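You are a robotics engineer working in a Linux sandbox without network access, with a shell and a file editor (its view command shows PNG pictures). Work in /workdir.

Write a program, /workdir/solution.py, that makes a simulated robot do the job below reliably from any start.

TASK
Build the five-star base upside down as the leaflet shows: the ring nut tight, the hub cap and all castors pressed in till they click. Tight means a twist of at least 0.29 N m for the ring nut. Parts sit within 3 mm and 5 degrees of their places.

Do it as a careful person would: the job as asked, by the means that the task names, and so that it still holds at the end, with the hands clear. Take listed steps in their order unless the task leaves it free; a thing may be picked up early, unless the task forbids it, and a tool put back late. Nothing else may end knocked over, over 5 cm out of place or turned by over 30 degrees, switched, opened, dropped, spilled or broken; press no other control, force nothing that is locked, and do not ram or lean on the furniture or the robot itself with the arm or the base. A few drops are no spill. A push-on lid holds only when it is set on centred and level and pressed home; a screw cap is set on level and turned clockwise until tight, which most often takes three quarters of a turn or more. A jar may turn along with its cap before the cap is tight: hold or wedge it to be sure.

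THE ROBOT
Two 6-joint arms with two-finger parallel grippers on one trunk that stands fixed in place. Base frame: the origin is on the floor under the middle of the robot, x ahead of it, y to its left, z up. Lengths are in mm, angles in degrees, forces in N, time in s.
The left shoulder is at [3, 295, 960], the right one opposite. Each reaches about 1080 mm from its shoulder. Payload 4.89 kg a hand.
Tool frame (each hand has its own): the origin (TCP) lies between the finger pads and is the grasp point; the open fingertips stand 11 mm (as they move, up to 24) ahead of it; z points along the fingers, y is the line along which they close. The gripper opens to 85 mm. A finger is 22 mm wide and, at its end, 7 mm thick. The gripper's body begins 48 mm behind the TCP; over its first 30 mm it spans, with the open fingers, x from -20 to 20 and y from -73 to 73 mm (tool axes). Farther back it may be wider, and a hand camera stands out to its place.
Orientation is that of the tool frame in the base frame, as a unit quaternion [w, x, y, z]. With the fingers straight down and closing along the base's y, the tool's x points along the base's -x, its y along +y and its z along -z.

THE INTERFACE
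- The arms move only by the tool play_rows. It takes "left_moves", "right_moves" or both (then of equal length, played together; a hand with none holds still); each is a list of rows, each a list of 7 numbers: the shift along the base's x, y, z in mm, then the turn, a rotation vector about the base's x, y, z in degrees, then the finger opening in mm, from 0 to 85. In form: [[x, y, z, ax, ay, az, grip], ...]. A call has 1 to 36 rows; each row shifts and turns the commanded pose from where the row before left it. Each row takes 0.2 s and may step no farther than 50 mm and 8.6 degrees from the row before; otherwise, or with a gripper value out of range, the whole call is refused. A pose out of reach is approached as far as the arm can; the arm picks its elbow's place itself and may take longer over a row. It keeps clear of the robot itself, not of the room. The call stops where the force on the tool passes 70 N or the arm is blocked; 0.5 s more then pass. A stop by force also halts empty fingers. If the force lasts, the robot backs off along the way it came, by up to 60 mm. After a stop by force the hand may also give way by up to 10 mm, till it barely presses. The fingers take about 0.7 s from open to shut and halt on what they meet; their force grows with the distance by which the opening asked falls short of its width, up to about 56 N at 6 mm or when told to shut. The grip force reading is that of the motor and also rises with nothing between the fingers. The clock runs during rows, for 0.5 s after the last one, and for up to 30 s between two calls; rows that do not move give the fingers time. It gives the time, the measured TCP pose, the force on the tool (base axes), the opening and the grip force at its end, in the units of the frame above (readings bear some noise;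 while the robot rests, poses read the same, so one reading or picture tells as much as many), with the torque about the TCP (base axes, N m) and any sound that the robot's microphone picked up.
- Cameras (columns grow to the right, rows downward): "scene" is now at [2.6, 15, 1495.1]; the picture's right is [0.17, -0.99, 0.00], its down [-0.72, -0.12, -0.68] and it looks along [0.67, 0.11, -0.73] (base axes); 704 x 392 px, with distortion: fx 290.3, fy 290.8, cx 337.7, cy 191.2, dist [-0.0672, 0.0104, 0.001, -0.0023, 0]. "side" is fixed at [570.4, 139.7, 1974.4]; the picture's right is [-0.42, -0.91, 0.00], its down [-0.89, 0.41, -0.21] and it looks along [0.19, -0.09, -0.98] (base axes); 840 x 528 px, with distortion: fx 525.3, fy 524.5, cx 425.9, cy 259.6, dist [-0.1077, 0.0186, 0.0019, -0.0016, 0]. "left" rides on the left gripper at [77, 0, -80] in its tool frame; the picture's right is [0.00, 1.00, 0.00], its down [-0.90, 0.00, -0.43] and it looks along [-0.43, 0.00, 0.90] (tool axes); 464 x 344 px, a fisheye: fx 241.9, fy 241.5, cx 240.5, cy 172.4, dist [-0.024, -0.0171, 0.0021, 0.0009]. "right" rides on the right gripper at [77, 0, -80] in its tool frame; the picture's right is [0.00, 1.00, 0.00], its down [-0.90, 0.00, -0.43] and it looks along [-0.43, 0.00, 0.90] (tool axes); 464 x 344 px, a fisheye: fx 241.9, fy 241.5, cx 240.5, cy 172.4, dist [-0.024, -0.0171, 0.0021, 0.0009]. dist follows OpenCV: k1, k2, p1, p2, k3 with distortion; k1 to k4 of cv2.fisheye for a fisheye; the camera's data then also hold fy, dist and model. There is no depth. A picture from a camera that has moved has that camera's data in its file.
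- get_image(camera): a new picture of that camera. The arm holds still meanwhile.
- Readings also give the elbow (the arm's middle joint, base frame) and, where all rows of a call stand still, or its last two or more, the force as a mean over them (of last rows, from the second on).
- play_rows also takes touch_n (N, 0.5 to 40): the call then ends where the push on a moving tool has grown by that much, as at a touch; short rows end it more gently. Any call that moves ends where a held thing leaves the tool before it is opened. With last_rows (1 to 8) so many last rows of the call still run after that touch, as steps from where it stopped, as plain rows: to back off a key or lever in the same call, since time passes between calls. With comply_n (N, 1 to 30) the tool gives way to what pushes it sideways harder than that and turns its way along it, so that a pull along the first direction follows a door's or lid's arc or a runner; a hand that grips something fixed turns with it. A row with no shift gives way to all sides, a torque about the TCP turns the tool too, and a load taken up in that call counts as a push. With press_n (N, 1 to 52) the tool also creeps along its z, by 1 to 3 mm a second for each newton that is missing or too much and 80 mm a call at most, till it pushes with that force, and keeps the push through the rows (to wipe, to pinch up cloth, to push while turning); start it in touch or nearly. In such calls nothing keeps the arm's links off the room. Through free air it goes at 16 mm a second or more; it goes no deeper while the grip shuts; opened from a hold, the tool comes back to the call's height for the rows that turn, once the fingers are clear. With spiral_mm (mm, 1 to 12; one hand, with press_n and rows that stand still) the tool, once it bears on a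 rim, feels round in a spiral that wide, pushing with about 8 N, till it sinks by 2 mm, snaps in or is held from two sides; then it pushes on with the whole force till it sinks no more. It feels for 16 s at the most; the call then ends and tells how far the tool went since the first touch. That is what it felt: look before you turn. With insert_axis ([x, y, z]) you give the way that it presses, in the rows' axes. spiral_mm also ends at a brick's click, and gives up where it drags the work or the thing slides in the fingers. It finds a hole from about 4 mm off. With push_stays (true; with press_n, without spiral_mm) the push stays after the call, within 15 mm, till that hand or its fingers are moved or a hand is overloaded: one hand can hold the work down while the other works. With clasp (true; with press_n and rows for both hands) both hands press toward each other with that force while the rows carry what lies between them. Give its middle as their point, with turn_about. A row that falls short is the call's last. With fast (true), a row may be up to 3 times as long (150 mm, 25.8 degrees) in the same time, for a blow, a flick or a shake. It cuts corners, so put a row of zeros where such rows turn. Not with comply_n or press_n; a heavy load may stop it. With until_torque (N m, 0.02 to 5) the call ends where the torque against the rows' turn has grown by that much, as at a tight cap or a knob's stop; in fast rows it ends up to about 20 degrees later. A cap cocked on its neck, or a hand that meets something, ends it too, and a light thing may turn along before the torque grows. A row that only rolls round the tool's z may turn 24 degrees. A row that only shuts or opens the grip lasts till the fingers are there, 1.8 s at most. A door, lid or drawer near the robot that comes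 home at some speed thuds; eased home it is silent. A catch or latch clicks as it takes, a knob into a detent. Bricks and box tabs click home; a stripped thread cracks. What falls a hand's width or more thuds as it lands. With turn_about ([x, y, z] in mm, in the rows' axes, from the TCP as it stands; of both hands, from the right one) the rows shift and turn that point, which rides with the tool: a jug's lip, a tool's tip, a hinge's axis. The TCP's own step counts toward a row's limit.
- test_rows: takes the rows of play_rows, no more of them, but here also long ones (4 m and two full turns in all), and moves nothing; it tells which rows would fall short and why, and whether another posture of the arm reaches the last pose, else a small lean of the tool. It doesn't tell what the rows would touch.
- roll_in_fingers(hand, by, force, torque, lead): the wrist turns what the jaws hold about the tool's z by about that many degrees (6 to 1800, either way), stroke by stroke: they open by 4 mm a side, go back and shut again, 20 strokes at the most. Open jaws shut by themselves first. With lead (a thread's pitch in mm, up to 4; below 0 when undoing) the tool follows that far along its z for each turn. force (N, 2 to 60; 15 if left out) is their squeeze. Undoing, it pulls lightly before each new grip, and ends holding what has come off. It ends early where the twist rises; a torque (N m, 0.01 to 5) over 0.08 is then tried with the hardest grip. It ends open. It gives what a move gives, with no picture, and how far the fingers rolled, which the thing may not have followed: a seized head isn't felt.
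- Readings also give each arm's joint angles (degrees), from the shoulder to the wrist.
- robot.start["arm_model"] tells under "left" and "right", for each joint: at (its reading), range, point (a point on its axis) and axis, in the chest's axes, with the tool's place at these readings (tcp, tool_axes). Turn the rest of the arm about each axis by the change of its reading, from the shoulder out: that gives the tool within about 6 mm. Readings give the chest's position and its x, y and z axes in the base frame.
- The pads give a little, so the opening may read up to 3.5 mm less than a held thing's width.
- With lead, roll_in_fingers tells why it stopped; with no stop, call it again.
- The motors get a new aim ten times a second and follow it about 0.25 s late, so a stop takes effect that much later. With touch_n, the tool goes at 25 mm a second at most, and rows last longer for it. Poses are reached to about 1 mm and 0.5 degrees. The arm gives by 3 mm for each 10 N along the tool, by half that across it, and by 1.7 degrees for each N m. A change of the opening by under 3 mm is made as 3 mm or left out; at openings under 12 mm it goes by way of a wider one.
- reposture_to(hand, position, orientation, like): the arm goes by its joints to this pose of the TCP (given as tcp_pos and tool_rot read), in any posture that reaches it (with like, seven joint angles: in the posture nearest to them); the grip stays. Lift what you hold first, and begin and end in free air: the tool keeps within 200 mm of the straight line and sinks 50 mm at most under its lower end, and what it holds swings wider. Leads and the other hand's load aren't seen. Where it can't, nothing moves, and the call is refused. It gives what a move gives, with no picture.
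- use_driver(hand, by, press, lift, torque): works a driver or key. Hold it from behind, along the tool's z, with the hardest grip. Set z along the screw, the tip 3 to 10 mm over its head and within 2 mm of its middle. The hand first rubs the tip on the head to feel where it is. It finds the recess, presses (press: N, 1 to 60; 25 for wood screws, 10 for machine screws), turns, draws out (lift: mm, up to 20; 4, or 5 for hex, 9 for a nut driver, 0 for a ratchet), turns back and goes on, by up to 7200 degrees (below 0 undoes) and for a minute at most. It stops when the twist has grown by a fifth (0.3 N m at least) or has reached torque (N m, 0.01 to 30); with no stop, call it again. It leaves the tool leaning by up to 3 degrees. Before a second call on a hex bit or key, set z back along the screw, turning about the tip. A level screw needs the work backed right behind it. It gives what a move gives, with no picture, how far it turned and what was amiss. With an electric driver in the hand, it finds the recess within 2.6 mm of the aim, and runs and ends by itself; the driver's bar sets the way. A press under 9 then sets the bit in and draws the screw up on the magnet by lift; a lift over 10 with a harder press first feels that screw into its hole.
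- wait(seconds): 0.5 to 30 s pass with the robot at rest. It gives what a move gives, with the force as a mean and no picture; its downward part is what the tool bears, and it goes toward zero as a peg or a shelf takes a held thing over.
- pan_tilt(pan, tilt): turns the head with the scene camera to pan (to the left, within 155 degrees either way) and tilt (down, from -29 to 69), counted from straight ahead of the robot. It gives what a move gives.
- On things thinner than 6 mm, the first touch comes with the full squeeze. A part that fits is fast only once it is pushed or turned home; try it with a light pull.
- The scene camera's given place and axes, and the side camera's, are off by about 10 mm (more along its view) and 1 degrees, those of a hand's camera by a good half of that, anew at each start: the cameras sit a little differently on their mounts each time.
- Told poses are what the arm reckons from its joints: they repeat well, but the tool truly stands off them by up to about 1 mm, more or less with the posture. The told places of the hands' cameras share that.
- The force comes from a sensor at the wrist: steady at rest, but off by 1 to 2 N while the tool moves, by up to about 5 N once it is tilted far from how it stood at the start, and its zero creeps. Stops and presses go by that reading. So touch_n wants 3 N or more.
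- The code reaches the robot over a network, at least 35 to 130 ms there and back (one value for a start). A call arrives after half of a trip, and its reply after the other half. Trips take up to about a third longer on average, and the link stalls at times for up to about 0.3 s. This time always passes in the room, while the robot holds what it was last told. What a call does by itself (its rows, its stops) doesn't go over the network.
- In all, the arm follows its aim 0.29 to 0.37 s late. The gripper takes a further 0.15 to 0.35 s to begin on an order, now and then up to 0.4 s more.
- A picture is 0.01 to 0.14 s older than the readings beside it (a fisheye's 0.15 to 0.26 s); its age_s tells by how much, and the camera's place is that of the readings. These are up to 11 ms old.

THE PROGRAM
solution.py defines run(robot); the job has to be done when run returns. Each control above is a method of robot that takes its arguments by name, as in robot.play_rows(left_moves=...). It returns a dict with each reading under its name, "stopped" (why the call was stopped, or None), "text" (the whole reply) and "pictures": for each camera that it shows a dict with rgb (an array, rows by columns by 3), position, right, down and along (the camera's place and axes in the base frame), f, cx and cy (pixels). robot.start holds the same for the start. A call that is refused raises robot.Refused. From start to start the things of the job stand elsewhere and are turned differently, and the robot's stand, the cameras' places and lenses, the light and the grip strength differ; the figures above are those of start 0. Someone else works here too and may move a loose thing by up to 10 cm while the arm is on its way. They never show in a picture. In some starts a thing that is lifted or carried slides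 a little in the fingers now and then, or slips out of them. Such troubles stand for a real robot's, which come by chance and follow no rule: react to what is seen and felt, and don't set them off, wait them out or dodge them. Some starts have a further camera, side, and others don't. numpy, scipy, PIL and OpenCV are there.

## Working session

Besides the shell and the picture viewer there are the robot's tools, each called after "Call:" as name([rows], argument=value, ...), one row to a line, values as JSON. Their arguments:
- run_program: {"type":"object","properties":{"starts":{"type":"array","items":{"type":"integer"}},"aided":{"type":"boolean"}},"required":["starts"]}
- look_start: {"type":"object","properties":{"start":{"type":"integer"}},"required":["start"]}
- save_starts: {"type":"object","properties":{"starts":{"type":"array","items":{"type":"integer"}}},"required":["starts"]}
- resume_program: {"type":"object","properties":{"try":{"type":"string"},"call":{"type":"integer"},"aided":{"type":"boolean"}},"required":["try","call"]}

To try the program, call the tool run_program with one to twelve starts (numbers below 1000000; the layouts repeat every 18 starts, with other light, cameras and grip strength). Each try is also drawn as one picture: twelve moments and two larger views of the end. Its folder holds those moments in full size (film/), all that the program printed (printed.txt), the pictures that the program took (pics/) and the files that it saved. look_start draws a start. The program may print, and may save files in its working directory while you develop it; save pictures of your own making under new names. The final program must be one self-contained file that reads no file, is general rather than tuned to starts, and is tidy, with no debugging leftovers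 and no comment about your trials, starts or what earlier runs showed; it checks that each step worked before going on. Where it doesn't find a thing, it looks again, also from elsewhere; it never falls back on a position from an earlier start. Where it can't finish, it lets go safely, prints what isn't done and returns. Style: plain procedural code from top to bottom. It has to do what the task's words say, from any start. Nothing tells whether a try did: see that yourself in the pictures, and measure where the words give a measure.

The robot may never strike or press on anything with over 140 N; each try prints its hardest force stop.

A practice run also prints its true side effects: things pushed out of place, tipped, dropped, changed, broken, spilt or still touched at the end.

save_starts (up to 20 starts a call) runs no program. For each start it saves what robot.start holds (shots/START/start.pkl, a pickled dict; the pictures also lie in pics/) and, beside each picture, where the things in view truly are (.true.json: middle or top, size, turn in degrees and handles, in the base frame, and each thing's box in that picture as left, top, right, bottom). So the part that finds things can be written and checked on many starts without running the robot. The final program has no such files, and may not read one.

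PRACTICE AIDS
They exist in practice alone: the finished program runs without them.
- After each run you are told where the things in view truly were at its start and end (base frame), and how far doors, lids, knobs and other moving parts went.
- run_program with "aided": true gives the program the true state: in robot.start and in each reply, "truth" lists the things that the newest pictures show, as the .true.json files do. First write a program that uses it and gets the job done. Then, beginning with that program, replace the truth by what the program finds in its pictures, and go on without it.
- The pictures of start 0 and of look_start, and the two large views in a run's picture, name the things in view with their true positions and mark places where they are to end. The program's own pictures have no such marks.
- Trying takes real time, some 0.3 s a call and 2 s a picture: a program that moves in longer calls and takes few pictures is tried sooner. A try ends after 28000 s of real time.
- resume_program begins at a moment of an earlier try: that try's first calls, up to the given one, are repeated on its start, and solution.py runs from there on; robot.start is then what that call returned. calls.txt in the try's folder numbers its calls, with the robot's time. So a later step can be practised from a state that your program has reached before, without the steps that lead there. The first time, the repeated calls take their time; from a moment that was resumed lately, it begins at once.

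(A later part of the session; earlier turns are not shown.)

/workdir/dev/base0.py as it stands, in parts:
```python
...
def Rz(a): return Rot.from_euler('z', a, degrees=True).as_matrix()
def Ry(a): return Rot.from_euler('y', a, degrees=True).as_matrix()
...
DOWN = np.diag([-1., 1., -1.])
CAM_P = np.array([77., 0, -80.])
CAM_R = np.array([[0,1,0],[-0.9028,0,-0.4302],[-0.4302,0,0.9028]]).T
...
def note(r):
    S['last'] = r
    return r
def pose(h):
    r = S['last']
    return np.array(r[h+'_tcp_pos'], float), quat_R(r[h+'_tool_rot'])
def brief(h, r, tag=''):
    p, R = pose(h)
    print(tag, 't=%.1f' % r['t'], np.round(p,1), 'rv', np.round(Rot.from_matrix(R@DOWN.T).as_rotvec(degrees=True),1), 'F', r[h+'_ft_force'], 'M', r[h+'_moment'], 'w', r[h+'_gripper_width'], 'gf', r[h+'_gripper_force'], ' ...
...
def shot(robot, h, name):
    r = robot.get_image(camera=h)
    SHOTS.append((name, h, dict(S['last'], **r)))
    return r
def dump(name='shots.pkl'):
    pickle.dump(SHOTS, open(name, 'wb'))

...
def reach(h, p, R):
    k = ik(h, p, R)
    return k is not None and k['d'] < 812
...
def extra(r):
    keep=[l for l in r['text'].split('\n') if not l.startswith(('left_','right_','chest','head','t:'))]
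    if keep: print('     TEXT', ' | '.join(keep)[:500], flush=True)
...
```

```bash
cd /workdir; cut -c1-420 runs/006_start0/printed.txt | grep -v "TRUE star base leg \[739"; python3 dev/show.py 006 3 1.3
```

```text
via t=3.3 [852.1  81.2 807.5] rv [0.  0.  0.1] F [-0.5, 0.1, 0.0] M [-0.01, -0.07, 0.03] w 60.4 gf 0.0 stop None
     TEXT left joints allow a turn about the tool's z of: [190.0, -160.0]
grip t=4.9 [852.1  81.3 807.6] rv [0. 0. 0.] F [-0.6, 1.0, 0.3] M [-0.13, -0.07, -0.05] w 33.6 gf 56.1 stop None
     TEXT left joints allow a turn about the tool's z of: [190.0, -160.0]
hub lifted t=6.4 [852.1  81.2 822.5] rv [0.  0.  0.1] F [-0.3, 0.5, -7.7] M [-0.07, -0.05, 0.01] w 33.6 gf 55.7 stop None
     TEXT left joints allow a turn about the tool's z of: [190.0, -160.0]
via t=7.8 [759.7 110.2 822.9] rv [0.  0.  0.1] F [-0.5, -0.2, -7.2] M [0.03, -0.07, 0.02] w 33.6 gf 55.9 stop None
     TEXT left joints allow a turn about the tool's z of: [180.0, -160.0]
rel t=9.4 [760.2 109.9 807.5] rv [-0.1  0.   0. ] F [-1.4, 0.5, -5.4] M [-0.11, -0.15, 0.03] w 33.6 gf 55.6 stop stopped in row 1 (left hand): the force on the tool changed by as much as was asked; the commanded pose now lies on the row's line, as far along as the tool got
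     TEXT left joints allow a turn about the tool's z of: [180.0, -160.0] | stopped in row 1 (left hand): the force on the tool changed by as much as was asked; the commanded pose now lies on the row's line, as far along as the tool got
grip t=10.7 [759.7 109.5 807.7] rv [-0.1  0.   0. ] F [-0.5, 0.5, 0.2] M [-0.08, -0.06, 0.03] w 60.4 gf 0.0 stop None
     TEXT left joints allow a turn about the tool's z of: [180.0, -160.0]
rel t=12.2 [739.8 109.8 887.3] rv [-0.1  0.   0. ] F [-0.3, -0.2, -0.1] M [0.04, -0.04, 0.01] w 60.0 gf 0.1 stop None
     TEXT left joints allow a turn about the tool's z of: [190.0, -160.0]
     TRUE star base hub [760.0, 109.0, 777.0] -78.0 0
go err 0.8 0.3 t=15.2 [690.5 -70.9 911.2] rv [ 15.4 -26.7  58.3] F [1.4, 2.5, -0.6] M [-0.27, 0.17, 0.0] w 85.1 gf 0.0 stop None
via t=18.3 [699.7 411.7 782.5] rv [0. 0. 0.] F [-1.0, 0.7, 0.3] M [-0.1, -0.13, 0.03] w 48.1 gf 0.0 stop None
     TEXT left joints allow a turn about the tool's z of: [160.0, -180.0]
grip t=20.5 [699.6 411.7 782.7] rv [0. 0. 0.] F [-1.5, 0.3, 0.8] M [-0.09, 0.05, 0.03] w 29.3 gf 56.3 stop None
     TEXT left joints allow a turn about the tool's z of: [160.0, -180.0]
leg lifted t=22.1 [699.8 411.5 851.8] rv [0.  0.1 0. ] F [-0.7, -0.2, -1.4] M [0.02, -0.02, 0.01] w 29.3 gf 56.0 stop None
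     TEXT left joints allow a turn about the tool's z of: [160.0, -180.0]
via t=26.2 [770.7 205.5 800.5] rv [ 0.1  0.  83.2] F [-0.7, 0.4, -1.5] M [-0.13, -0.07, 0.02] w 29.3 gf 56.5 stop None
     TEXT left joints allow a turn about the tool's z of: [260.0, -80.0]
leg 0 down t=28.7 [770.6 205.9 774.3] rv [ 0.1  0.  83.3] F [0.4, 0.3, -2.1] M [-0.16, -0.03, 0.07] w 29.3 gf 55.2 stop None
     TEXT left joints allow a turn about the tool's z of: [260.0, -80.0]
grip t=30.0 [770.6 205.9 774.3] rv [ 0.1  0.  83.3] F [-0.3, 0.4, 0.2] M [-0.04, -0.03, 0.05] w 48.1 gf 0.0 stop None
     TEXT left joints allow a turn about the tool's z of: [260.0, -80.0]
rel t=31.4 [770.5 205.9 834.4] rv [ 0.1  0.  83.3] F [-0.5, 0.5, 0.1] M [-0.07, -0.08, 0.01] w 48.1 gf 0.0 stop None
     TEXT left joints allow a turn about the tool's z of: [260.0, -80.0]
     TRUE star base hub [760.0, 110.0, 777.0] -78.0 0
     TRUE star base leg [775.0, 244.0, 755.0] 83.0 0
via t=35.5 [699.7 473.8 782.1] rv [-0.1 -0.2 -0.1] F [-0.4, 0.1, 0.2] M [-0.01, -0.05, 0.02] w 48.1 gf 0.0 stop None
     TEXT left joints allow a turn about the tool's z of: [150.0, -190.0]
grip t=37.0 [699.7 473.8 782.1] rv [-0.1 -0.3 -0.1] F [-1.2, -0.1, 0.2] M [0.01, -0.24, 0.0] w 29.3 gf 55.8 stop None
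     TEXT left joints allow a turn about the tool's z of: [150.0, -190.0]
leg lifted t=38.6 [700.  473.2 851.9] rv [-0.1 -0.1  0. ] F [-0.8, -0.2, -2.1] M [0.0, -0.03, 0.02] w 29.3 gf 54.9 stop None
     TEXT left joints allow a turn about the tool's z of: [150.0, -190.0]
via t=42.7 [807.9  24.7 799.9] rv [  0.4  -0.1 -60.5] F [-0.9, 0.7, -1.6] M [-0.05, -0.1, 0.02] w 29.3 gf 55.8 stop None
     TEXT left joints allow a turn about the tool's z of: [130.0, -210.0]
leg 1 down t=44.6 [808.   24.5 788.4] rv [  0.2   0.  -60.5] F [-0.8, 0.6, -1.5] M [-0.03, -0.06, 0.02] w 29.3 gf 55.4 stop stopped in row 7 (left hand): the force on the tool changed by as much as was asked; the commanded pose now lies on the row's line, as far along as the tool got
     TEXT left joints allow a turn about the tool's z of: [130.0, -210.0] | stopped in row 7 (left hand): the force on the tool changed by as much as was asked; the commanded pose now lies on the row's line, as far along as the tool got
spiral t=51.6 [808.1  28.6 773.7] rv [ -1.8  -3.1 -60.1] F [-0.8, -0.6, 0.8] M [0.08, -0.05, 0.04] w 29.3 gf 55.4 stop stopped in row 3 (left hand): it sank and bears again, or is held from two sides; the commanded pose is now the measured one
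     TEXT left joints allow a turn about the tool's z of: [130.0, -210.0] | the left tool went since the first touch: [-0.2, 4.2, -13.8] | stopped in row 3 (left hand): it sank and bears again, or is held from two sides; the commanded pose is now the measured one
grip t=53.1 [808.2  28.6 773.7] rv [ -1.8  -3.1 -60.1] F [-0.9, 0.1, 0.6] M [-0.04, -0.14, 0.04] w 48.1 gf 0.1 stop None
     TEXT left joints allow a turn about the tool's z of: [130.0, -210.0]
rel t=54.5 [808.3  28.7 833.8] rv [ -1.8  -3.1 -60.1] F [-0.2, 0.3, -0.2] M [-0.05, -0.01, 0.01] w 48.1 gf 0.1 stop None
     TEXT left joints allow a turn about the tool's z of: [130.0, -210.0]
     TRUE star base hub [760.0, 110.0, 777.0] -78.0 0
     TRUE star base leg [827.0, -7.0, 755.0] -60.0 0
     TRUE star base leg [775.0, 243.0, 755.0] 84.0 0
via t=58.8 [700.5 535.2 781.8] rv [-0.1 -0.2 -0.1] F [-0.9, 0.4, -0.2] M [-0.06, -0.11, 0.02] w 48.1 gf 0.2 stop None
     TEXT left joints allow a turn about the tool's z of: [150.0, -190.0]
grip t=60.3 [700.1 535.  782.2] rv [ 0.  -0.3 -0.1] F [-1.1, 0.4, -0.3] M [-0.09, -0.21, -0.01] w 29.3 gf 55.6 stop None
     TEXT left joints allow a turn about the tool's z of: [150.0, -190.0]
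leg lifted t=61.9 [700.  535.3 851.9] rv [ 0.  -0.2 -0.1] F [-0.8, 0.6, -2.4] M [-0.07, -0.04, 0.01] w 29.3 gf 55.7 stop None
     TEXT left joints allow a turn about the tool's z of: [150.0, -190.0]
via t=65.6 [855.2 128.6 799.4] rv [ 0.   0.2 11.4] F [-0.9, 0.2, -1.6] M [-0.05, -0.06, 0.03] w 29.3 gf 55.6 stop None
     TEXT left joints allow a turn about the tool's z of: [190.0, -150.0]
leg 2 down t=67.6 [854.5 129.6 786.7] rv [ 0.   0.3 11.3] F [-0.8, 0.8, -1.6] M [-0.06, -0.06, -0.01] w 29.3 gf 55.4 stop stopped in row 7 (left hand): the force on the tool changed by as much as was asked; the commanded pose now lies on the row's line, as far along as the tool got
     TEXT left joints allow a turn about the tool's z of: [190.0, -150.0] | stopped in row 7 (left hand): the force on the tool changed by as much as was asked; the commanded pose now lies on the row's line, as far along as the tool got
spiral t=85.6 [854.9 129.9 772.7] rv [ 0.1  0.1 12.5] F [-2.4, 2.4, 7.2] M [-0.13, 0.02, -0.26] w 29.3 gf 56.1 stop None
     TEXT left joints allow a turn about the tool's z of: [190.0, -150.0] | the left tool went since the first touch: [-0.1, 0.8, -0.3]
grip t=87.7 [854.8 129.8 772.7] rv [ 0.   0.1 12.5] F [-0.2, 0.4, -0.3] M [-0.05, -0.03, 0.01] w 48.1 gf 0.1 stop None
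     TEXT left joints allow a turn about the tool's z of: [190.0, -150.0]
rel t=89.1 [854.4 129.9 828.6] rv [ 0.   0.1 11.5] F [-1.0, 0.4, -0.6] M [-0.06, -0.12, 0.01] w 48.1 gf 0.0 stop None
     TEXT left joints allow a turn about the tool's z of: [190.0, -150.0]
     TRUE star base hub [760.0, 110.0, 777.0] -79.0 0
     TRUE star base leg [891.0, 137.0, 755.0] 12.0 0
     TRUE star base leg [826.0, -8.0, 755.0] -60.0 0
     TRUE star base leg [776.0, 242.0, 755.0] 83.0 0
via t=93.2 [699.9 597.5 782.3] rv [-0.1  0.   0.2] F [-1.1, 0.1, -0.3] M [-0.02, -0.14, 0.01] w 48.1 gf 0.0 stop None
     TEXT left joints allow a turn about the tool's z of: [140.0, -200.0]
grip t=94.7 [699.8 597.4 782.5] rv [-0.1  0.   0.2] F [-1.8, 0.2, -0.3] M [-0.08, -0.21, 0.0] w 29.3 gf 56.2 stop None
     TEXT left joints allow a turn about the tool's z of: [140.0, -200.0]
leg lifted t=96.3 [699.2 597.  852. ] rv [-0.1  0.1  0.2] F [-1.2, 0.6, -2.3] M [-0.09, -0.08, 0.02] w 29.3 gf 55.9 stop None
     TEXT left joints allow a turn about the tool's z of: [140.0, -200.0]
via t=101.6 [696.3  35.7 800.3] rv [-0.000e+00 -1.000e-01 -1.324e+02] F [-1.0, 0.0, -1.9] M [0.06, -0.18, 0.02] w 29.3 gf 55.7 stop None
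     TEXT left joints allow a turn about the tool's z of: [60.0, -280.0]
leg 3 down t=103.4 [696.4  35.6 789.4] rv [-0.000e+00 -1.000e-01 -1.324e+02] F [-0.8, 0.4, -2.0] M [0.0, -0.17, 0.02] w 29.3 gf 55.9 stop stopped in row 7 (left hand): the force on the tool changed by as much as was asked; the commanded pose now lies on the row's line, as far along as the tool got
     TEXT left joints allow a turn about the tool's z of: [60.0, -280.0] | stopped in row 7 (left hand): the force on the tool changed by as much as was asked; the commanded pose now lies on the row's line, as far along as the tool got
spiral t=110.8 [697.1  39.8 774.2] rv [  -4.    -2.  -131.7] F [-0.3, 0.5, 0.2] M [0.12, -0.23, 0.01] w 29.3 gf 55.4 stop stopped in row 3 (left hand): it sank and bears again, or is held from two sides; the commanded pose is now the measured one
     TEXT left joints allow a turn about the tool's z of: [60.0, -280.0] | the left tool went since the first touch: [0.2, 4.1, -14.1] | stopped in row 3 (left hand): it sank and bears again, or is held from two sides; the commanded pose is now the measured one
grip t=112.1 [697.1  39.8 774.2] rv [  -4.    -2.  -131.6] F [-1.1, 0.5, 0.4] M [-0.07, -0.14, 0.03] w 48.1 gf 0.1 stop None
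     TEXT left joints allow a turn about the tool's z of: [60.0, -280.0]
rel t=113.5 [697.3  39.6 834.3] rv [  -4.    -2.2 -131.7] F [-1.2, 0.1, 0.0] M [-0.01, -0.16, 0.02] w 48.1 gf 0.0 stop None
     TEXT left joints allow a turn about the tool's z of: [60.0, -280.0]
     TRUE star base hub [760.0, 109.0, 777.0] -78.0 0
     TRUE star base leg [670.0, 9.0, 755.0] -132.0 0
     TRUE star base leg [891.0, 137.0, 755.0] 12.0 0
     TRUE star base leg [826.0, -7.0, 755.0] -61.0 0
     TRUE star base leg [776.0, 242.0, 755.0] 83.0 0
via t=119.0 [699.2 658.5 781.6] rv [ 0.  -0.2  0. ] F [-1.1, 1.1, -0.1] M [-0.17, -0.15, 0.03] w 48.1 gf 0.0 stop None
     TEXT left joints allow a turn about the tool's z of: [140.0, -200.0]
grip t=120.5 [699.1 658.6 781.6] rv [ 0.  -0.2  0. ] F [-1.8, 0.7, 0.2] M [-0.15, -0.21, 0.02] w 29.3 gf 55.9 stop None
     TEXT left joints allow a turn about the tool's z of: [140.0, -200.0]
leg lifted t=122.1 [699.3 658.5 851.7] rv [0. 0. 0.] F [-0.9, 0.0, -1.9] M [-0.01, -0.05, 0.03] w 29.3 gf 55.8 stop None
     TEXT left joints allow a turn about the tool's z of: [140.0, -200.0]
via t=127.8 [671.9 147.9 800.1] rv [  0.   -0.5 157.2] F [-1.1, 0.2, -1.5] M [-0.05, -0.21, 0.02] w 29.3 gf 56.0 stop None
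     TEXT left joints allow a turn about the tool's z of: [340.0, 0.0]
leg 4 down t=129.9 [672.5 147.5 786.8] rv [ -0.5   0.  157.2] F [1.2, -0.8, -1.4] M [-0.07, -0.23, 0.0] w 29.3 gf 55.5 stop stopped in row 8 (left hand): the force on the tool changed by as much as was asked; the commanded pose now lies on the row's line, as far along as the tool got
     TEXT left joints allow a turn about the tool's z of: [340.0, 0.0] | stopped in row 8 (left hand): the force on the tool changed by as much as was asked; the commanded pose now lies on the row's line, as far along as the tool got
spiral t=148.9 [671.8 147.4 772.3] rv [ -0.3  -0.2 157.4] F [-3.3, -0.2, 6.0] M [-0.23, -0.37, -0.02] w 29.3 gf 55.8 stop None
     TEXT left joints allow a turn about the tool's z of: [340.0, 0.0] | the left tool went since the first touch: [-0.3, 0.1, -0.4]
grip t=150.6 [671.9 147.5 772.2] rv [ -0.5   0.  157.4] F [-1.3, 0.7, 0.0] M [-0.12, -0.18, 0.02] w 48.1 gf 0.0 stop None
     TEXT left joints allow a turn about the tool's z of: [340.0, 0.0]
rel t=152.0 [670.9 148.7 829.1] rv [  0.5  -0.5 157.4] F [-0.8, 0.3, -0.4] M [-0.04, -0.12, 0.0] w 48.1 gf 0.1 stop None
     TEXT left joints allow a turn about the tool's z of: [340.0, 0.0]
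     TRUE star base hub [759.0, 110.0, 777.0] -77.0 0
     TRUE star base leg [635.0, 162.0, 755.0] 157.0 0
     TRUE star base leg [670.0, 9.0, 755.0] -132.0 0
     TRUE star base leg [890.0, 138.0, 755.0] 12.0 0
     TRUE star base leg [826.0, -6.0, 755.0] -60.0 0
     TRUE star base leg [772.0, 243.0, 755.0] 84.0 0
```

View /workdir/tmp/v.png

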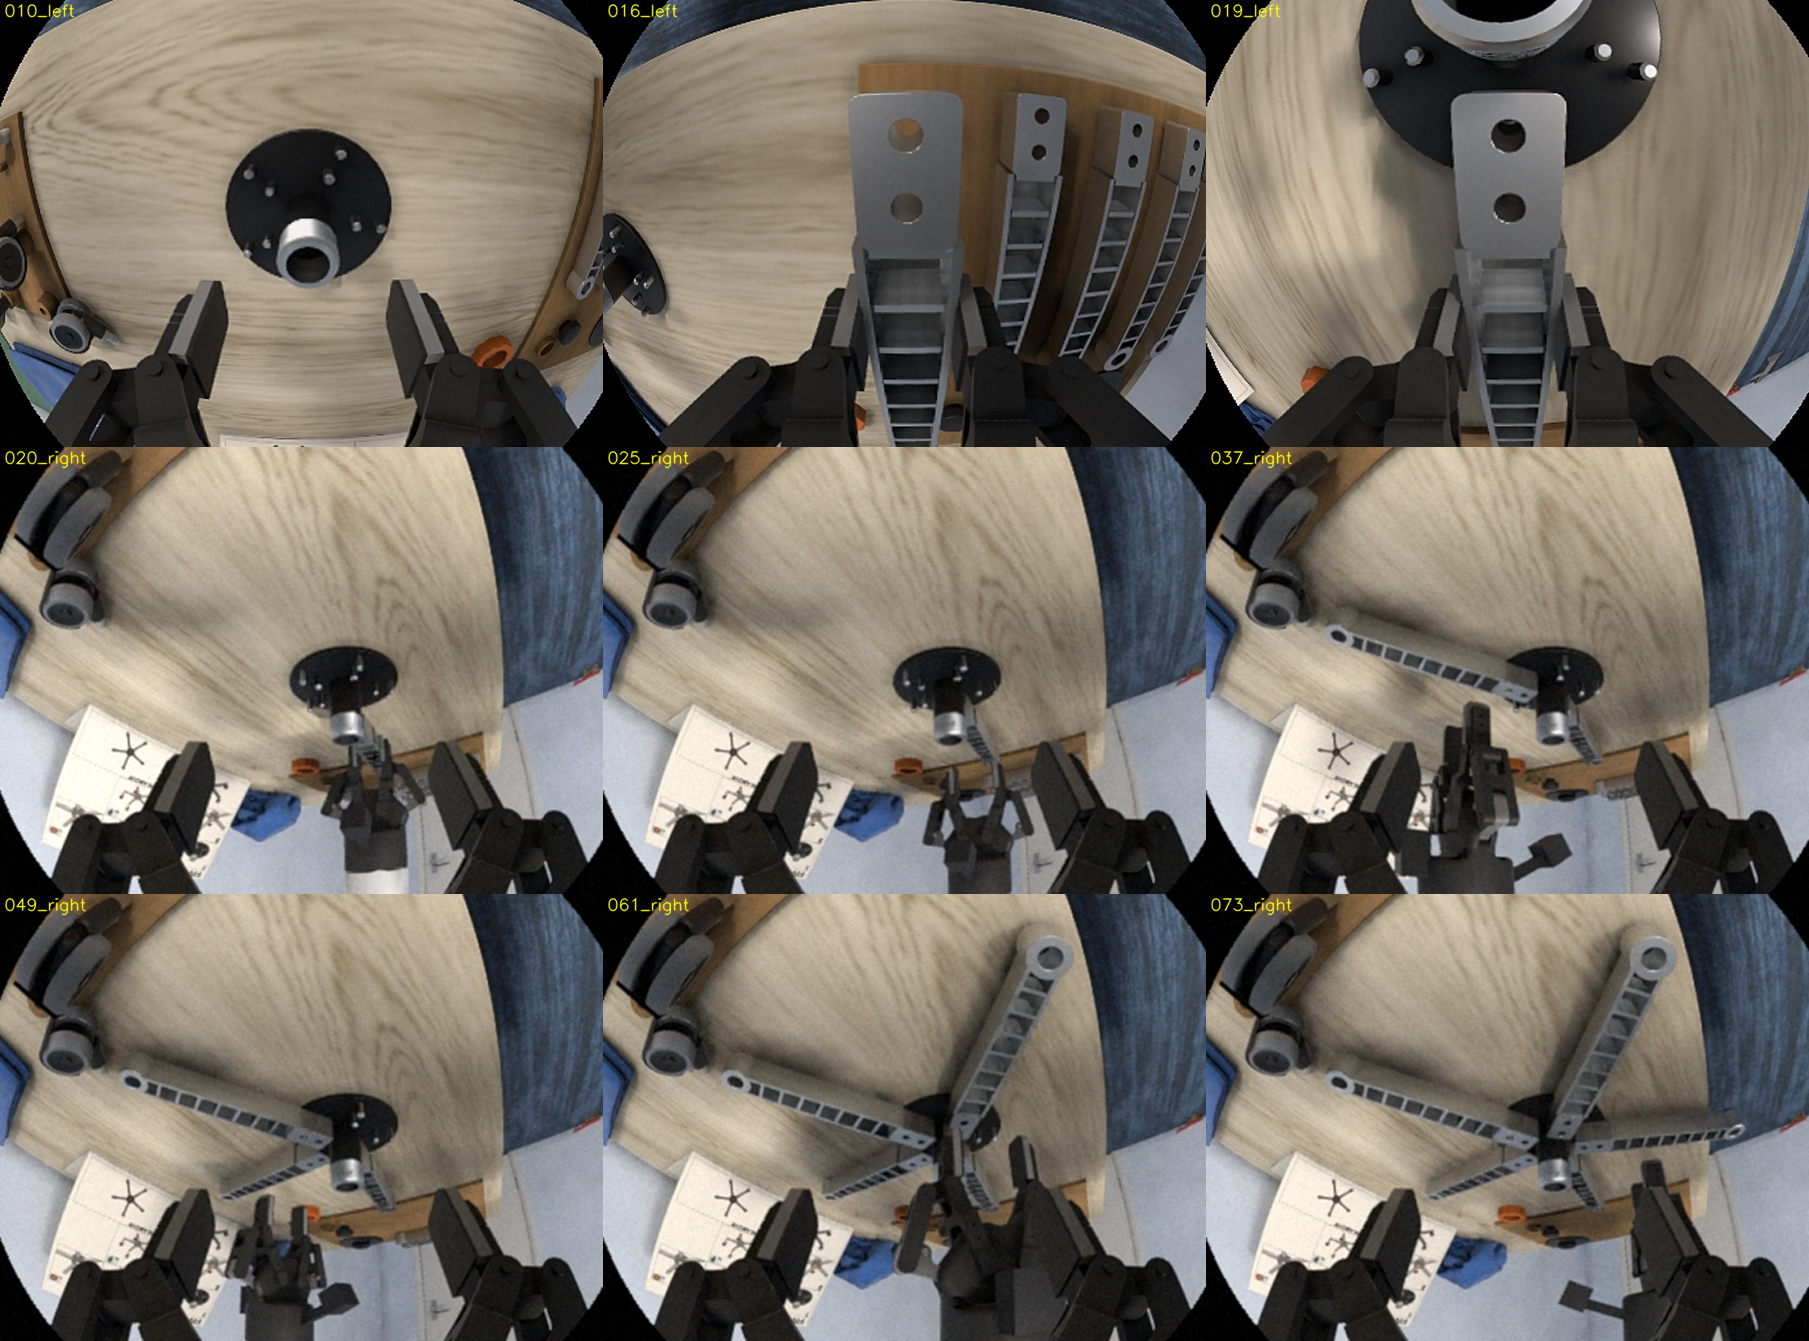

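```bash
cd /workdir; sed -i "s/if not l.startswith(('left_','right_','chest','head','t:'))/if not l.startswith(('left_','right_','chest','head','t:','stopped','left joints','right joints'))/" dev/base0.py
cat >> dev/base0.py <<'E'
def both(robot, L, R, w=85, step=70, astep=16, still=2, tag='both'):
    rows={}
    for h,T in (('left',L),('right',R)):
        if T is not None:
            p0,R0=pose(h); d=np.array(T[0],float)-p0; rv=Rot.from_matrix(T[1]@R0.T).as_rotvec(degrees=True)
            rows[h]=(d,rv)
    n=int(max(max(np.ceil(np.linalg.norm(d)/step),np.ceil(np.linalg.norm(rv)/astep),1) for d,rv in rows.values()))
    r=note(robot.play_rows(fast=True,**{h+'_moves':[[*map(float,d/n),*map(float,rv/n),w]]*n+[[0,0,0,0,0,0,w]]*still for h,(d,rv) in rows.items()}))
    for h,T in (('left',L),('right',R)):
        if T is not None:
            p1,R1=pose(h); brief(h,r,'%s %s err %.1f %.1f'%(tag,h,np.linalg.norm(p1-T[0]),np.degrees(Rot.from_matrix(R1@T[1].T).magnitude())))
    extra(r)
    return r
E
cat > dev/e4.py <<'E'
def run(robot):
    note(robot.start); t0=time.time()
    hub=[t for t in robot.start['truth'] if 'hub' in t['name']][0]['centre']
    for L,R in (((677,330),(677,-330)),((867,330),(867,-330)),((867,650),(855,-50)),((677,650),(677,-50))):
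        both(robot,([*L,960],DOWN),([*R,960],DOWN))
        shot(robot,'left','survey'); shot(robot,'right','survey')
    print(time.time()-t0)
    H=[hub[0],hub[1],770]
    for h,views in (('right',[(35,55),(-40,45),(35,35),(110,45)]),('left',[(-15,55),(-90,40),(-15,30),(60,40)])):
        for yaw,tilt in views:
            az=np.degrees(np.arctan2(H[1]-(420 if h=='left' else -420),H[0]-60))
            for lean in range(0,50,5):
                R=Rz(az)@Ry(-lean)@Rz(yaw-az)@Ry(25.48-tilt)@DOWN
                p=np.array(H)-210*(R@CAM_R[:,2])-R@CAM_P
                if reach(h,p,R): break
            print('lean',lean)
            both(robot,*(((p,R),None) if h=='left' else (None,(p,R))))
            shot(robot,h,'hub')
        if h=='right': both(robot,([677,500,960],DOWN),([677,-250,960],DOWN),still=0)
    dump(); print(time.time()-t0)
E
cat dev/base0.py dev/e4.py > solution.py
```

```text
(no output)
```

Call:
run_program(starts=[0,1,2,3,4,5,6,7,8,9,10,11], aided=true)

```text
start 0: the program ran to its end; ended at 28 s after 29 calls; force stops 0; side effects: none; picture: runs/007_start0/film.png
truly, at the start (base frame, mm): star base hub middle [852.0, 80.0, 777.0], turned -78.0 degrees; star base leg middle [739.0, 659.0, 764.0], turned 0.0 degrees; castor bush middle [663.0, -198.0, 762.0], turned 6.0 degrees; star base leg middle [739.0, 597.0, 764.0], turned 0.0 degrees; castor bush middle [690.0, -310.0, 762.0], turned -124.0 degrees; star base leg middle [739.0, 535.0, 764.0], turned 0.0 degrees; castor bush middle [608.0, -295.0, 753.0], turned 108.0 degrees; star base leg middle [739.0, 473.0, 764.0], turned 0.0 degrees; castor bush middle [730.0, -465.0, 762.0], turned 151.0 degrees; star base leg middle [739.0, 411.0, 764.0], turned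 0.0 degrees; castor bush middle [713.0, -355.0, 762.0], turned -17.0 degrees; clamp plate middle [950.0, 617.0, 758.0], turned -90.0 degrees; soft tread castor middle [776.0, -201.0, 789.0], turned 4.0 degrees; soft tread castor middle [793.0, -313.0, 789.0], turned -146.0 degrees; soft tread castor middle [887.0, -443.0, 771.0], turned 143.0 degrees; soft tread castor middle [895.0, -152.0, 765.0], turned -50.0 degrees
truly, at the end (base frame, mm): star base hub middle [852.0, 80.0, 777.0], turned -78.0 degrees; star base leg middle [739.0, 659.0, 764.0], turned 0.0 degrees; castor bush middle [663.0, -198.0, 762.0], turned 6.0 degrees; star base leg middle [739.0, 597.0, 764.0], turned 0.0 degrees; castor bush middle [690.0, -310.0, 762.0], turned -124.0 degrees; star base leg middle [739.0, 535.0, 764.0], turned 0.0 degrees; castor bush middle [608.0, -295.0, 753.0], turned 108.0 degrees; star base leg middle [739.0, 473.0, 764.0], turned 0.0 degrees; castor bush middle [730.0, -465.0, 762.0], turned 151.0 degrees; star base leg middle [739.0, 411.0, 764.0], turned 0.0 degrees; castor bush middle [713.0, -355.0, 762.0], turned -17.0 degrees; clamp plate middle [950.0, 617.0, 758.0], turned -90.0 degrees; soft tread castor middle [776.0, -201.0, 789.0], turned 4.0 degrees; soft tread castor middle [793.0, -313.0, 789.0], turned -146.0 degrees; soft tread castor middle [887.0, -443.0, 771.0], turned 143.0 degrees; soft tread castor middle [895.0, -152.0, 765.0], turned -50.0 degrees
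2.1 [677.  330.  960.4] rv [0.  0.  0.1] F [-0.1, 0.3, 0.1] M [-0.03, 0.0, 0.03] w 85.1 gf 0.0 stop None
both right err 0.2 0.0 t=2.1 [ 676.9 -330.1  960.1] rv [0. 0. 0.] F [0.3, 0.4, 0.1] M [-0.02, 0.05, -0.01] w 85.1 gf 0.1 stop None
both left err 0.3 0.1 t=3.8 [867.  329.9 959.7] rv [0.  0.  0.1] F [0.0, 0.8, -0.2] M [-0.11, -0.01, 0.02] w 85.1 gf 0.0 stop None
both right err 0.4 0.0 t=3.8 [ 867.  -330.2  959.6] rv [0. 0. 0.] F [-0.1, 0.6, -0.2] M [-0.08, 0.0, 0.01] w 85.1 gf 0.0 stop None
both left err 0.3 0.6 t=6.0 [866.8 649.8 960.1] rv [ 0.   0.2 -0.6] F [-0.4, 0.3, -0.1] M [-0.05, -0.04, 0.02] w 85.1 gf 0.1 stop None
both right err 0.5 0.0 t=6.0 [855.2 -50.4 960.3] rv [0. 0. 0.] F [-0.3, 0.5, 0.2] M [-0.07, -0.03, -0.02] w 85.1 gf 0.1 stop None
both left err 0.5 0.3 t=7.8 [677.1 649.9 960.5] rv [ 0.1 -0.2  0.1] F [-0.9, 0.7, 0.9] M [-0.1, -0.13, 0.02] w 85.1 gf 0.0 stop None
both right err 0.7 0.1 t=7.8 [677.2 -49.9 960.7] rv [ 0.  -0.1  0. ] F [0.0, -0.1, 0.6] M [0.02, 0.0, -0.02] w 85.1 gf 0.1 stop None
29.325643062591553
lean 0
both right err 0.5 0.2 t=9.5 [798.2  42.3 858.3] rv [  8.8 -28.6  34.2] F [0.9, 2.6, -0.4] M [-0.31, 0.09, -0.14] w 85.1 gf 0.1 stop None
lean 0
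both right err 0.5 0.3 t=11.6 [814.7 111.8 869. ] rv [ -6.5 -18.7 -39.6] F [-1.1, 0.5, 0.6] M [-0.05, -0.11, 0.0] w 85.1 gf 0.2 stop None
lean 0
both right err 0.7 0.3 t=13.8 [825.9  62.4 876.2] rv [ 2.8 -9.4 34.9] F [0.5, 1.7, 0.1] M [-0.25, 0.08, -0.05] w 85.1 gf 0.1 stop None
lean 5
both right err 0.7 0.0 t=15.9 [861.   29.  867.2] rv [ 16.5 -18.5 109.4] F [1.2, 1.1, -0.6] M [-0.11, 0.18, 0.07] w 85.1 gf 0.0 stop None
both left err 0.7 0.3 t=19.1 [677.  500.5 960.5] rv [ 0.  -0.2  0.1] F [-0.5, 0.2, 0.4] M [-0.04, -0.05, 0.01] w 85.1 gf 0.1 stop None
both right err 1.4 0.2 t=19.1 [ 677.7 -248.8  960. ] rv [ 0.1 -0.1  0.1] F [0.1, 0.3, 0.0] M [-0.03, 0.01, -0.01] w 85.1 gf 0.1 stop None
lean 0
both left err 0.8 0.3 t=21.6 [788.2  97.5 858.3] rv [ -4.  -29.1 -14.6] F [-0.8, 1.7, -0.5] M [-0.2, -0.12, -0.09] w 85.1 gf 0.2 stop None
lean 0
both left err 0.6 0.4 t=23.7 [851.7 120.5 873.2] rv [-11.7 -11.6 -89.4] F [-0.6, 0.8, 1.2] M [-0.07, -0.07, 0.05] w 85.1 gf 0.1 stop None
lean 0
both left err 0.8 0.4 t=25.8 [831.   84.9 878.4] rv [ -0.2  -4.4 -15.1] F [-0.6, 1.2, 0.0] M [-0.19, -0.07, 0.01] w 85.1 gf 0.0 stop None
lean 0
both left err 0.7 0.2 t=27.9 [832.5  45.1 872.5] rv [  7.5 -13.4  59.7] F [-0.9, 1.1, -0.4] M [-0.14, -0.12, -0.04] w 85.1 gf 0.0 stop None
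104.29207277297974

start 1: the program ran to its end; ended at 28 s after 29 calls; force stops 0; side effects: none; picture: runs/007_start1/film.png
truly, at the start (base frame, mm): star base hub middle [813.0, 196.0, 777.0], turned -74.0 degrees; star base leg middle [703.0, 765.0, 764.0], turned 0.0 degrees; castor bush middle [712.0, -78.0, 762.0], turned -50.0 degrees; star base leg middle [703.0, 703.0, 764.0], turned 0.0 degrees; castor bush middle [637.0, -158.0, 762.0], turned -58.0 degrees; star base leg middle [703.0, 641.0, 764.0], turned 0.0 degrees; castor bush middle [614.0, -74.0, 762.0], turned -84.0 degrees; star base leg middle [703.0, 579.0, 764.0], turned 0.0 degrees; castor bush middle [717.0, -308.0, 762.0], turned 119.0 degrees; star base leg middle [632.0, 447.0, 761.0], turned -57.0 degrees; castor bush middle [653.0, -291.0, 762.0], turned 163.0 degrees; clamp plate middle [914.0, 723.0, 758.0], turned -90.0 degrees; soft tread castor middle [788.0, -149.0, 771.0], turned -78.0 degrees; soft tread castor middle [692.0, -194.0, 771.0], turned -4.0 degrees; soft tread castor middle [817.0, -354.0, 771.0], turned 89.0 degrees; soft tread castor middle [886.0, -87.0, 767.0], turned 159.0 degrees
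truly, at the end (base frame, mm): star base hub middle [813.0, 196.0, 777.0], turned -74.0 degrees; star base leg middle [703.0, 765.0, 764.0], turned 0.0 degrees; castor bush middle [712.0, -78.0, 762.0], turned -50.0 degrees; star base leg middle [703.0, 703.0, 764.0], turned 0.0 degrees; castor bush middle [637.0, -158.0, 762.0], turned -58.0 degrees; star base leg middle [703.0, 641.0, 764.0], turned 0.0 degrees; castor bush middle [614.0, -74.0, 762.0], turned -84.0 degrees; star base leg middle [703.0, 579.0, 764.0], turned 0.0 degrees; castor bush middle [717.0, -308.0, 762.0], turned 119.0 degrees; star base leg middle [632.0, 447.0, 761.0], turned -57.0 degrees; castor bush middle [653.0, -291.0, 762.0], turned 163.0 degrees; clamp plate middle [914.0, 723.0, 758.0], turned -90.0 degrees; soft tread castor middle [788.0, -149.0, 771.0], turned -78.0 degrees; soft tread castor middle [692.0, -194.0, 771.0], turned -4.0 degrees; soft tread castor middle [817.0, -354.0, 771.0], turned 89.0 degrees; soft tread castor middle [886.0, -87.0, 767.0], turned 159.0 degrees
 0.0 t=1.9 [677.3 330.8 959.6] rv [0. 0. 0.] F [0.5, -0.5, -0.6] M [0.07, 0.04, -0.04] w 85.3 gf 0.1 stop None
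both right err 0.7 0.1 t=1.9 [ 677.1 -330.6  959.7] rv [0.1 0.  0. ] F [-0.1, 0.2, -0.1] M [-0.03, -0.02, -0.01] w 85.3 gf 0.1 stop None
both left err 1.5 0.0 t=3.7 [866.  329.  959.5] rv [0. 0. 0.] F [0.0, -1.1, 0.2] M [0.15, 0.01, 0.0] w 85.3 gf 0.0 stop None
both right err 1.0 0.1 t=3.7 [ 866.3 -329.3  959.9] rv [0.1 0.  0. ] F [0.3, 0.0, -0.3] M [-0.01, 0.04, -0.01] w 85.3 gf 0.1 stop None
both left err 1.3 0.0 t=6.0 [867.4 650.8 960.9] rv [0. 0. 0.] F [-0.2, -0.8, 0.4] M [0.13, -0.04, -0.04] w 85.3 gf 0.0 stop None
both right err 0.5 0.4 t=6.0 [854.9 -49.9 959.5] rv [-0.3 -0.2  0. ] F [-0.1, 0.0, -0.1] M [-0.01, -0.01, -0.01] w 85.3 gf 0.0 stop None
both left err 0.7 0.2 t=7.8 [676.9 649.4 959.7] rv [ 0.1 -0.1  0. ] F [0.2, -1.1, 0.5] M [0.16, 0.02, -0.03] w 85.3 gf 0.1 stop None
both right err 1.2 0.3 t=7.8 [677.2 -50.2 961.2] rv [0.2 0.1 0. ] F [0.3, 0.1, 0.3] M [-0.01, 0.03, -0.01] w 85.3 gf 0.1 stop None
36.5398383140564
lean 0
both right err 1.0 0.4 t=9.9 [759.1 158.2 857.8] rv [  8.7 -28.4  34.1] F [0.7, 1.1, -0.1] M [-0.17, 0.09, -0.03] w 85.3 gf 0.1 stop None
lean 10
both right err 0.5 0.4 t=12.1 [762.6 216.6 865.9] rv [  1.9 -24.3 -41.1] F [-0.2, 1.4, -0.3] M [-0.21, -0.02, -0.09] w 85.3 gf 0.1 stop None
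lean 0
both right err 0.6 0.4 t=14.2 [787.3 178.4 876.3] rv [ 2.9 -8.9 35.1] F [0.0, 0.8, 0.0] M [-0.12, 0.01, -0.02] w 85.3 gf 0.0 stop None
lean 5
both right err 0.8 0.4 t=16.4 [822.9 143.7 866.8] rv [ 17.3 -19.2 109.3] F [0.8, -0.2, -0.3] M [0.01, 0.11, 0.04] w 85.3 gf 0.1 stop None
both left err 0.9 0.2 t=19.0 [677.6 500.6 960.1] rv [ 0.1 -0.1  0. ] F [-0.2, -0.7, 0.6] M [0.1, -0.03, -0.01] w 85.3 gf 0.1 stop None
both right err 0.6 0.5 t=19.0 [ 677.  -249.8  960.6] rv [-0.1  0.1 -0.5] F [-0.2, 0.1, 0.3] M [-0.03, -0.02, 0.0] w 85.3 gf 0.1 stop None
lean 0
both left err 0.7 0.5 t=21.1 [749.2 213.  858.2] rv [ -3.9 -28.9 -14.7] F [0.8, -1.2, 0.7] M [0.17, 0.16, 0.06] w 85.3 gf 0.0 stop None
lean 0
both left err 0.8 0.5 t=23.2 [813.3 236.8 873.3] rv [-11.9 -11.6 -89.3] F [1.1, -0.1, 0.5] M [0.02, 0.14, -0.04] w 85.3 gf 0.0 stop None
lean 0
both left err 0.8 0.6 t=25.4 [792.2 202.1 877.7] rv [ -0.2  -4.1 -15.3] F [0.4, -0.8, 0.0] M [0.13, 0.04, -0.02] w 85.3 gf 0.0 stop None
lean 0
both left err 1.0 0.5 t=27.6 [792.1 161.  873.5] rv [  7.2 -13.6  59.7] F [0.1, -1.3, 0.1] M [0.17, 0.02, 0.0] w 85.3 gf 0.1 stop None
110.4837896823883

start 2: the program ran to its end; ended at 28 s after 29 calls; force stops 0; side effects: none; picture: runs/007_start2/film.png
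truly, at the start (base frame, mm): star base hub middle [881.0, 151.0, 777.0], turned -119.0 degrees; star base leg middle [739.0, 730.0, 764.0], turned 0.0 degrees; castor bush middle [677.0, -256.0, 762.0], turned 128.0 degrees; star base leg middle [739.0, 668.0, 764.0], turned 0.0 degrees; castor bush middle [702.0, -165.0, 762.0], turned -22.0 degrees; star base leg middle [739.0, 606.0, 764.0], turned 0.0 degrees; castor bush middle [768.0, -46.0, 753.0], turned -67.0 degrees; star base leg middle [739.0, 544.0, 764.0], turned 0.0 degrees; castor bush middle [729.0, -305.0, 762.0], turned -9.0 degrees; star base leg middle [662.0, 387.0, 755.0], turned 136.0 degrees; castor bush middle [665.0, -363.0, 762.0], turned -56.0 degrees; clamp plate middle [950.0, 688.0, 758.0], turned -90.0 degrees; soft tread castor middle [622.0, -100.0, 762.0], turned 163.0 degrees; soft tread castor middle [788.0, -193.0, 771.0], turned -8.0 degrees; soft tread castor middle [890.0, -387.0, 771.0], turned -5.0 degrees; soft tread castor middle [933.0, -105.0, 763.0], turned -82.0 degrees
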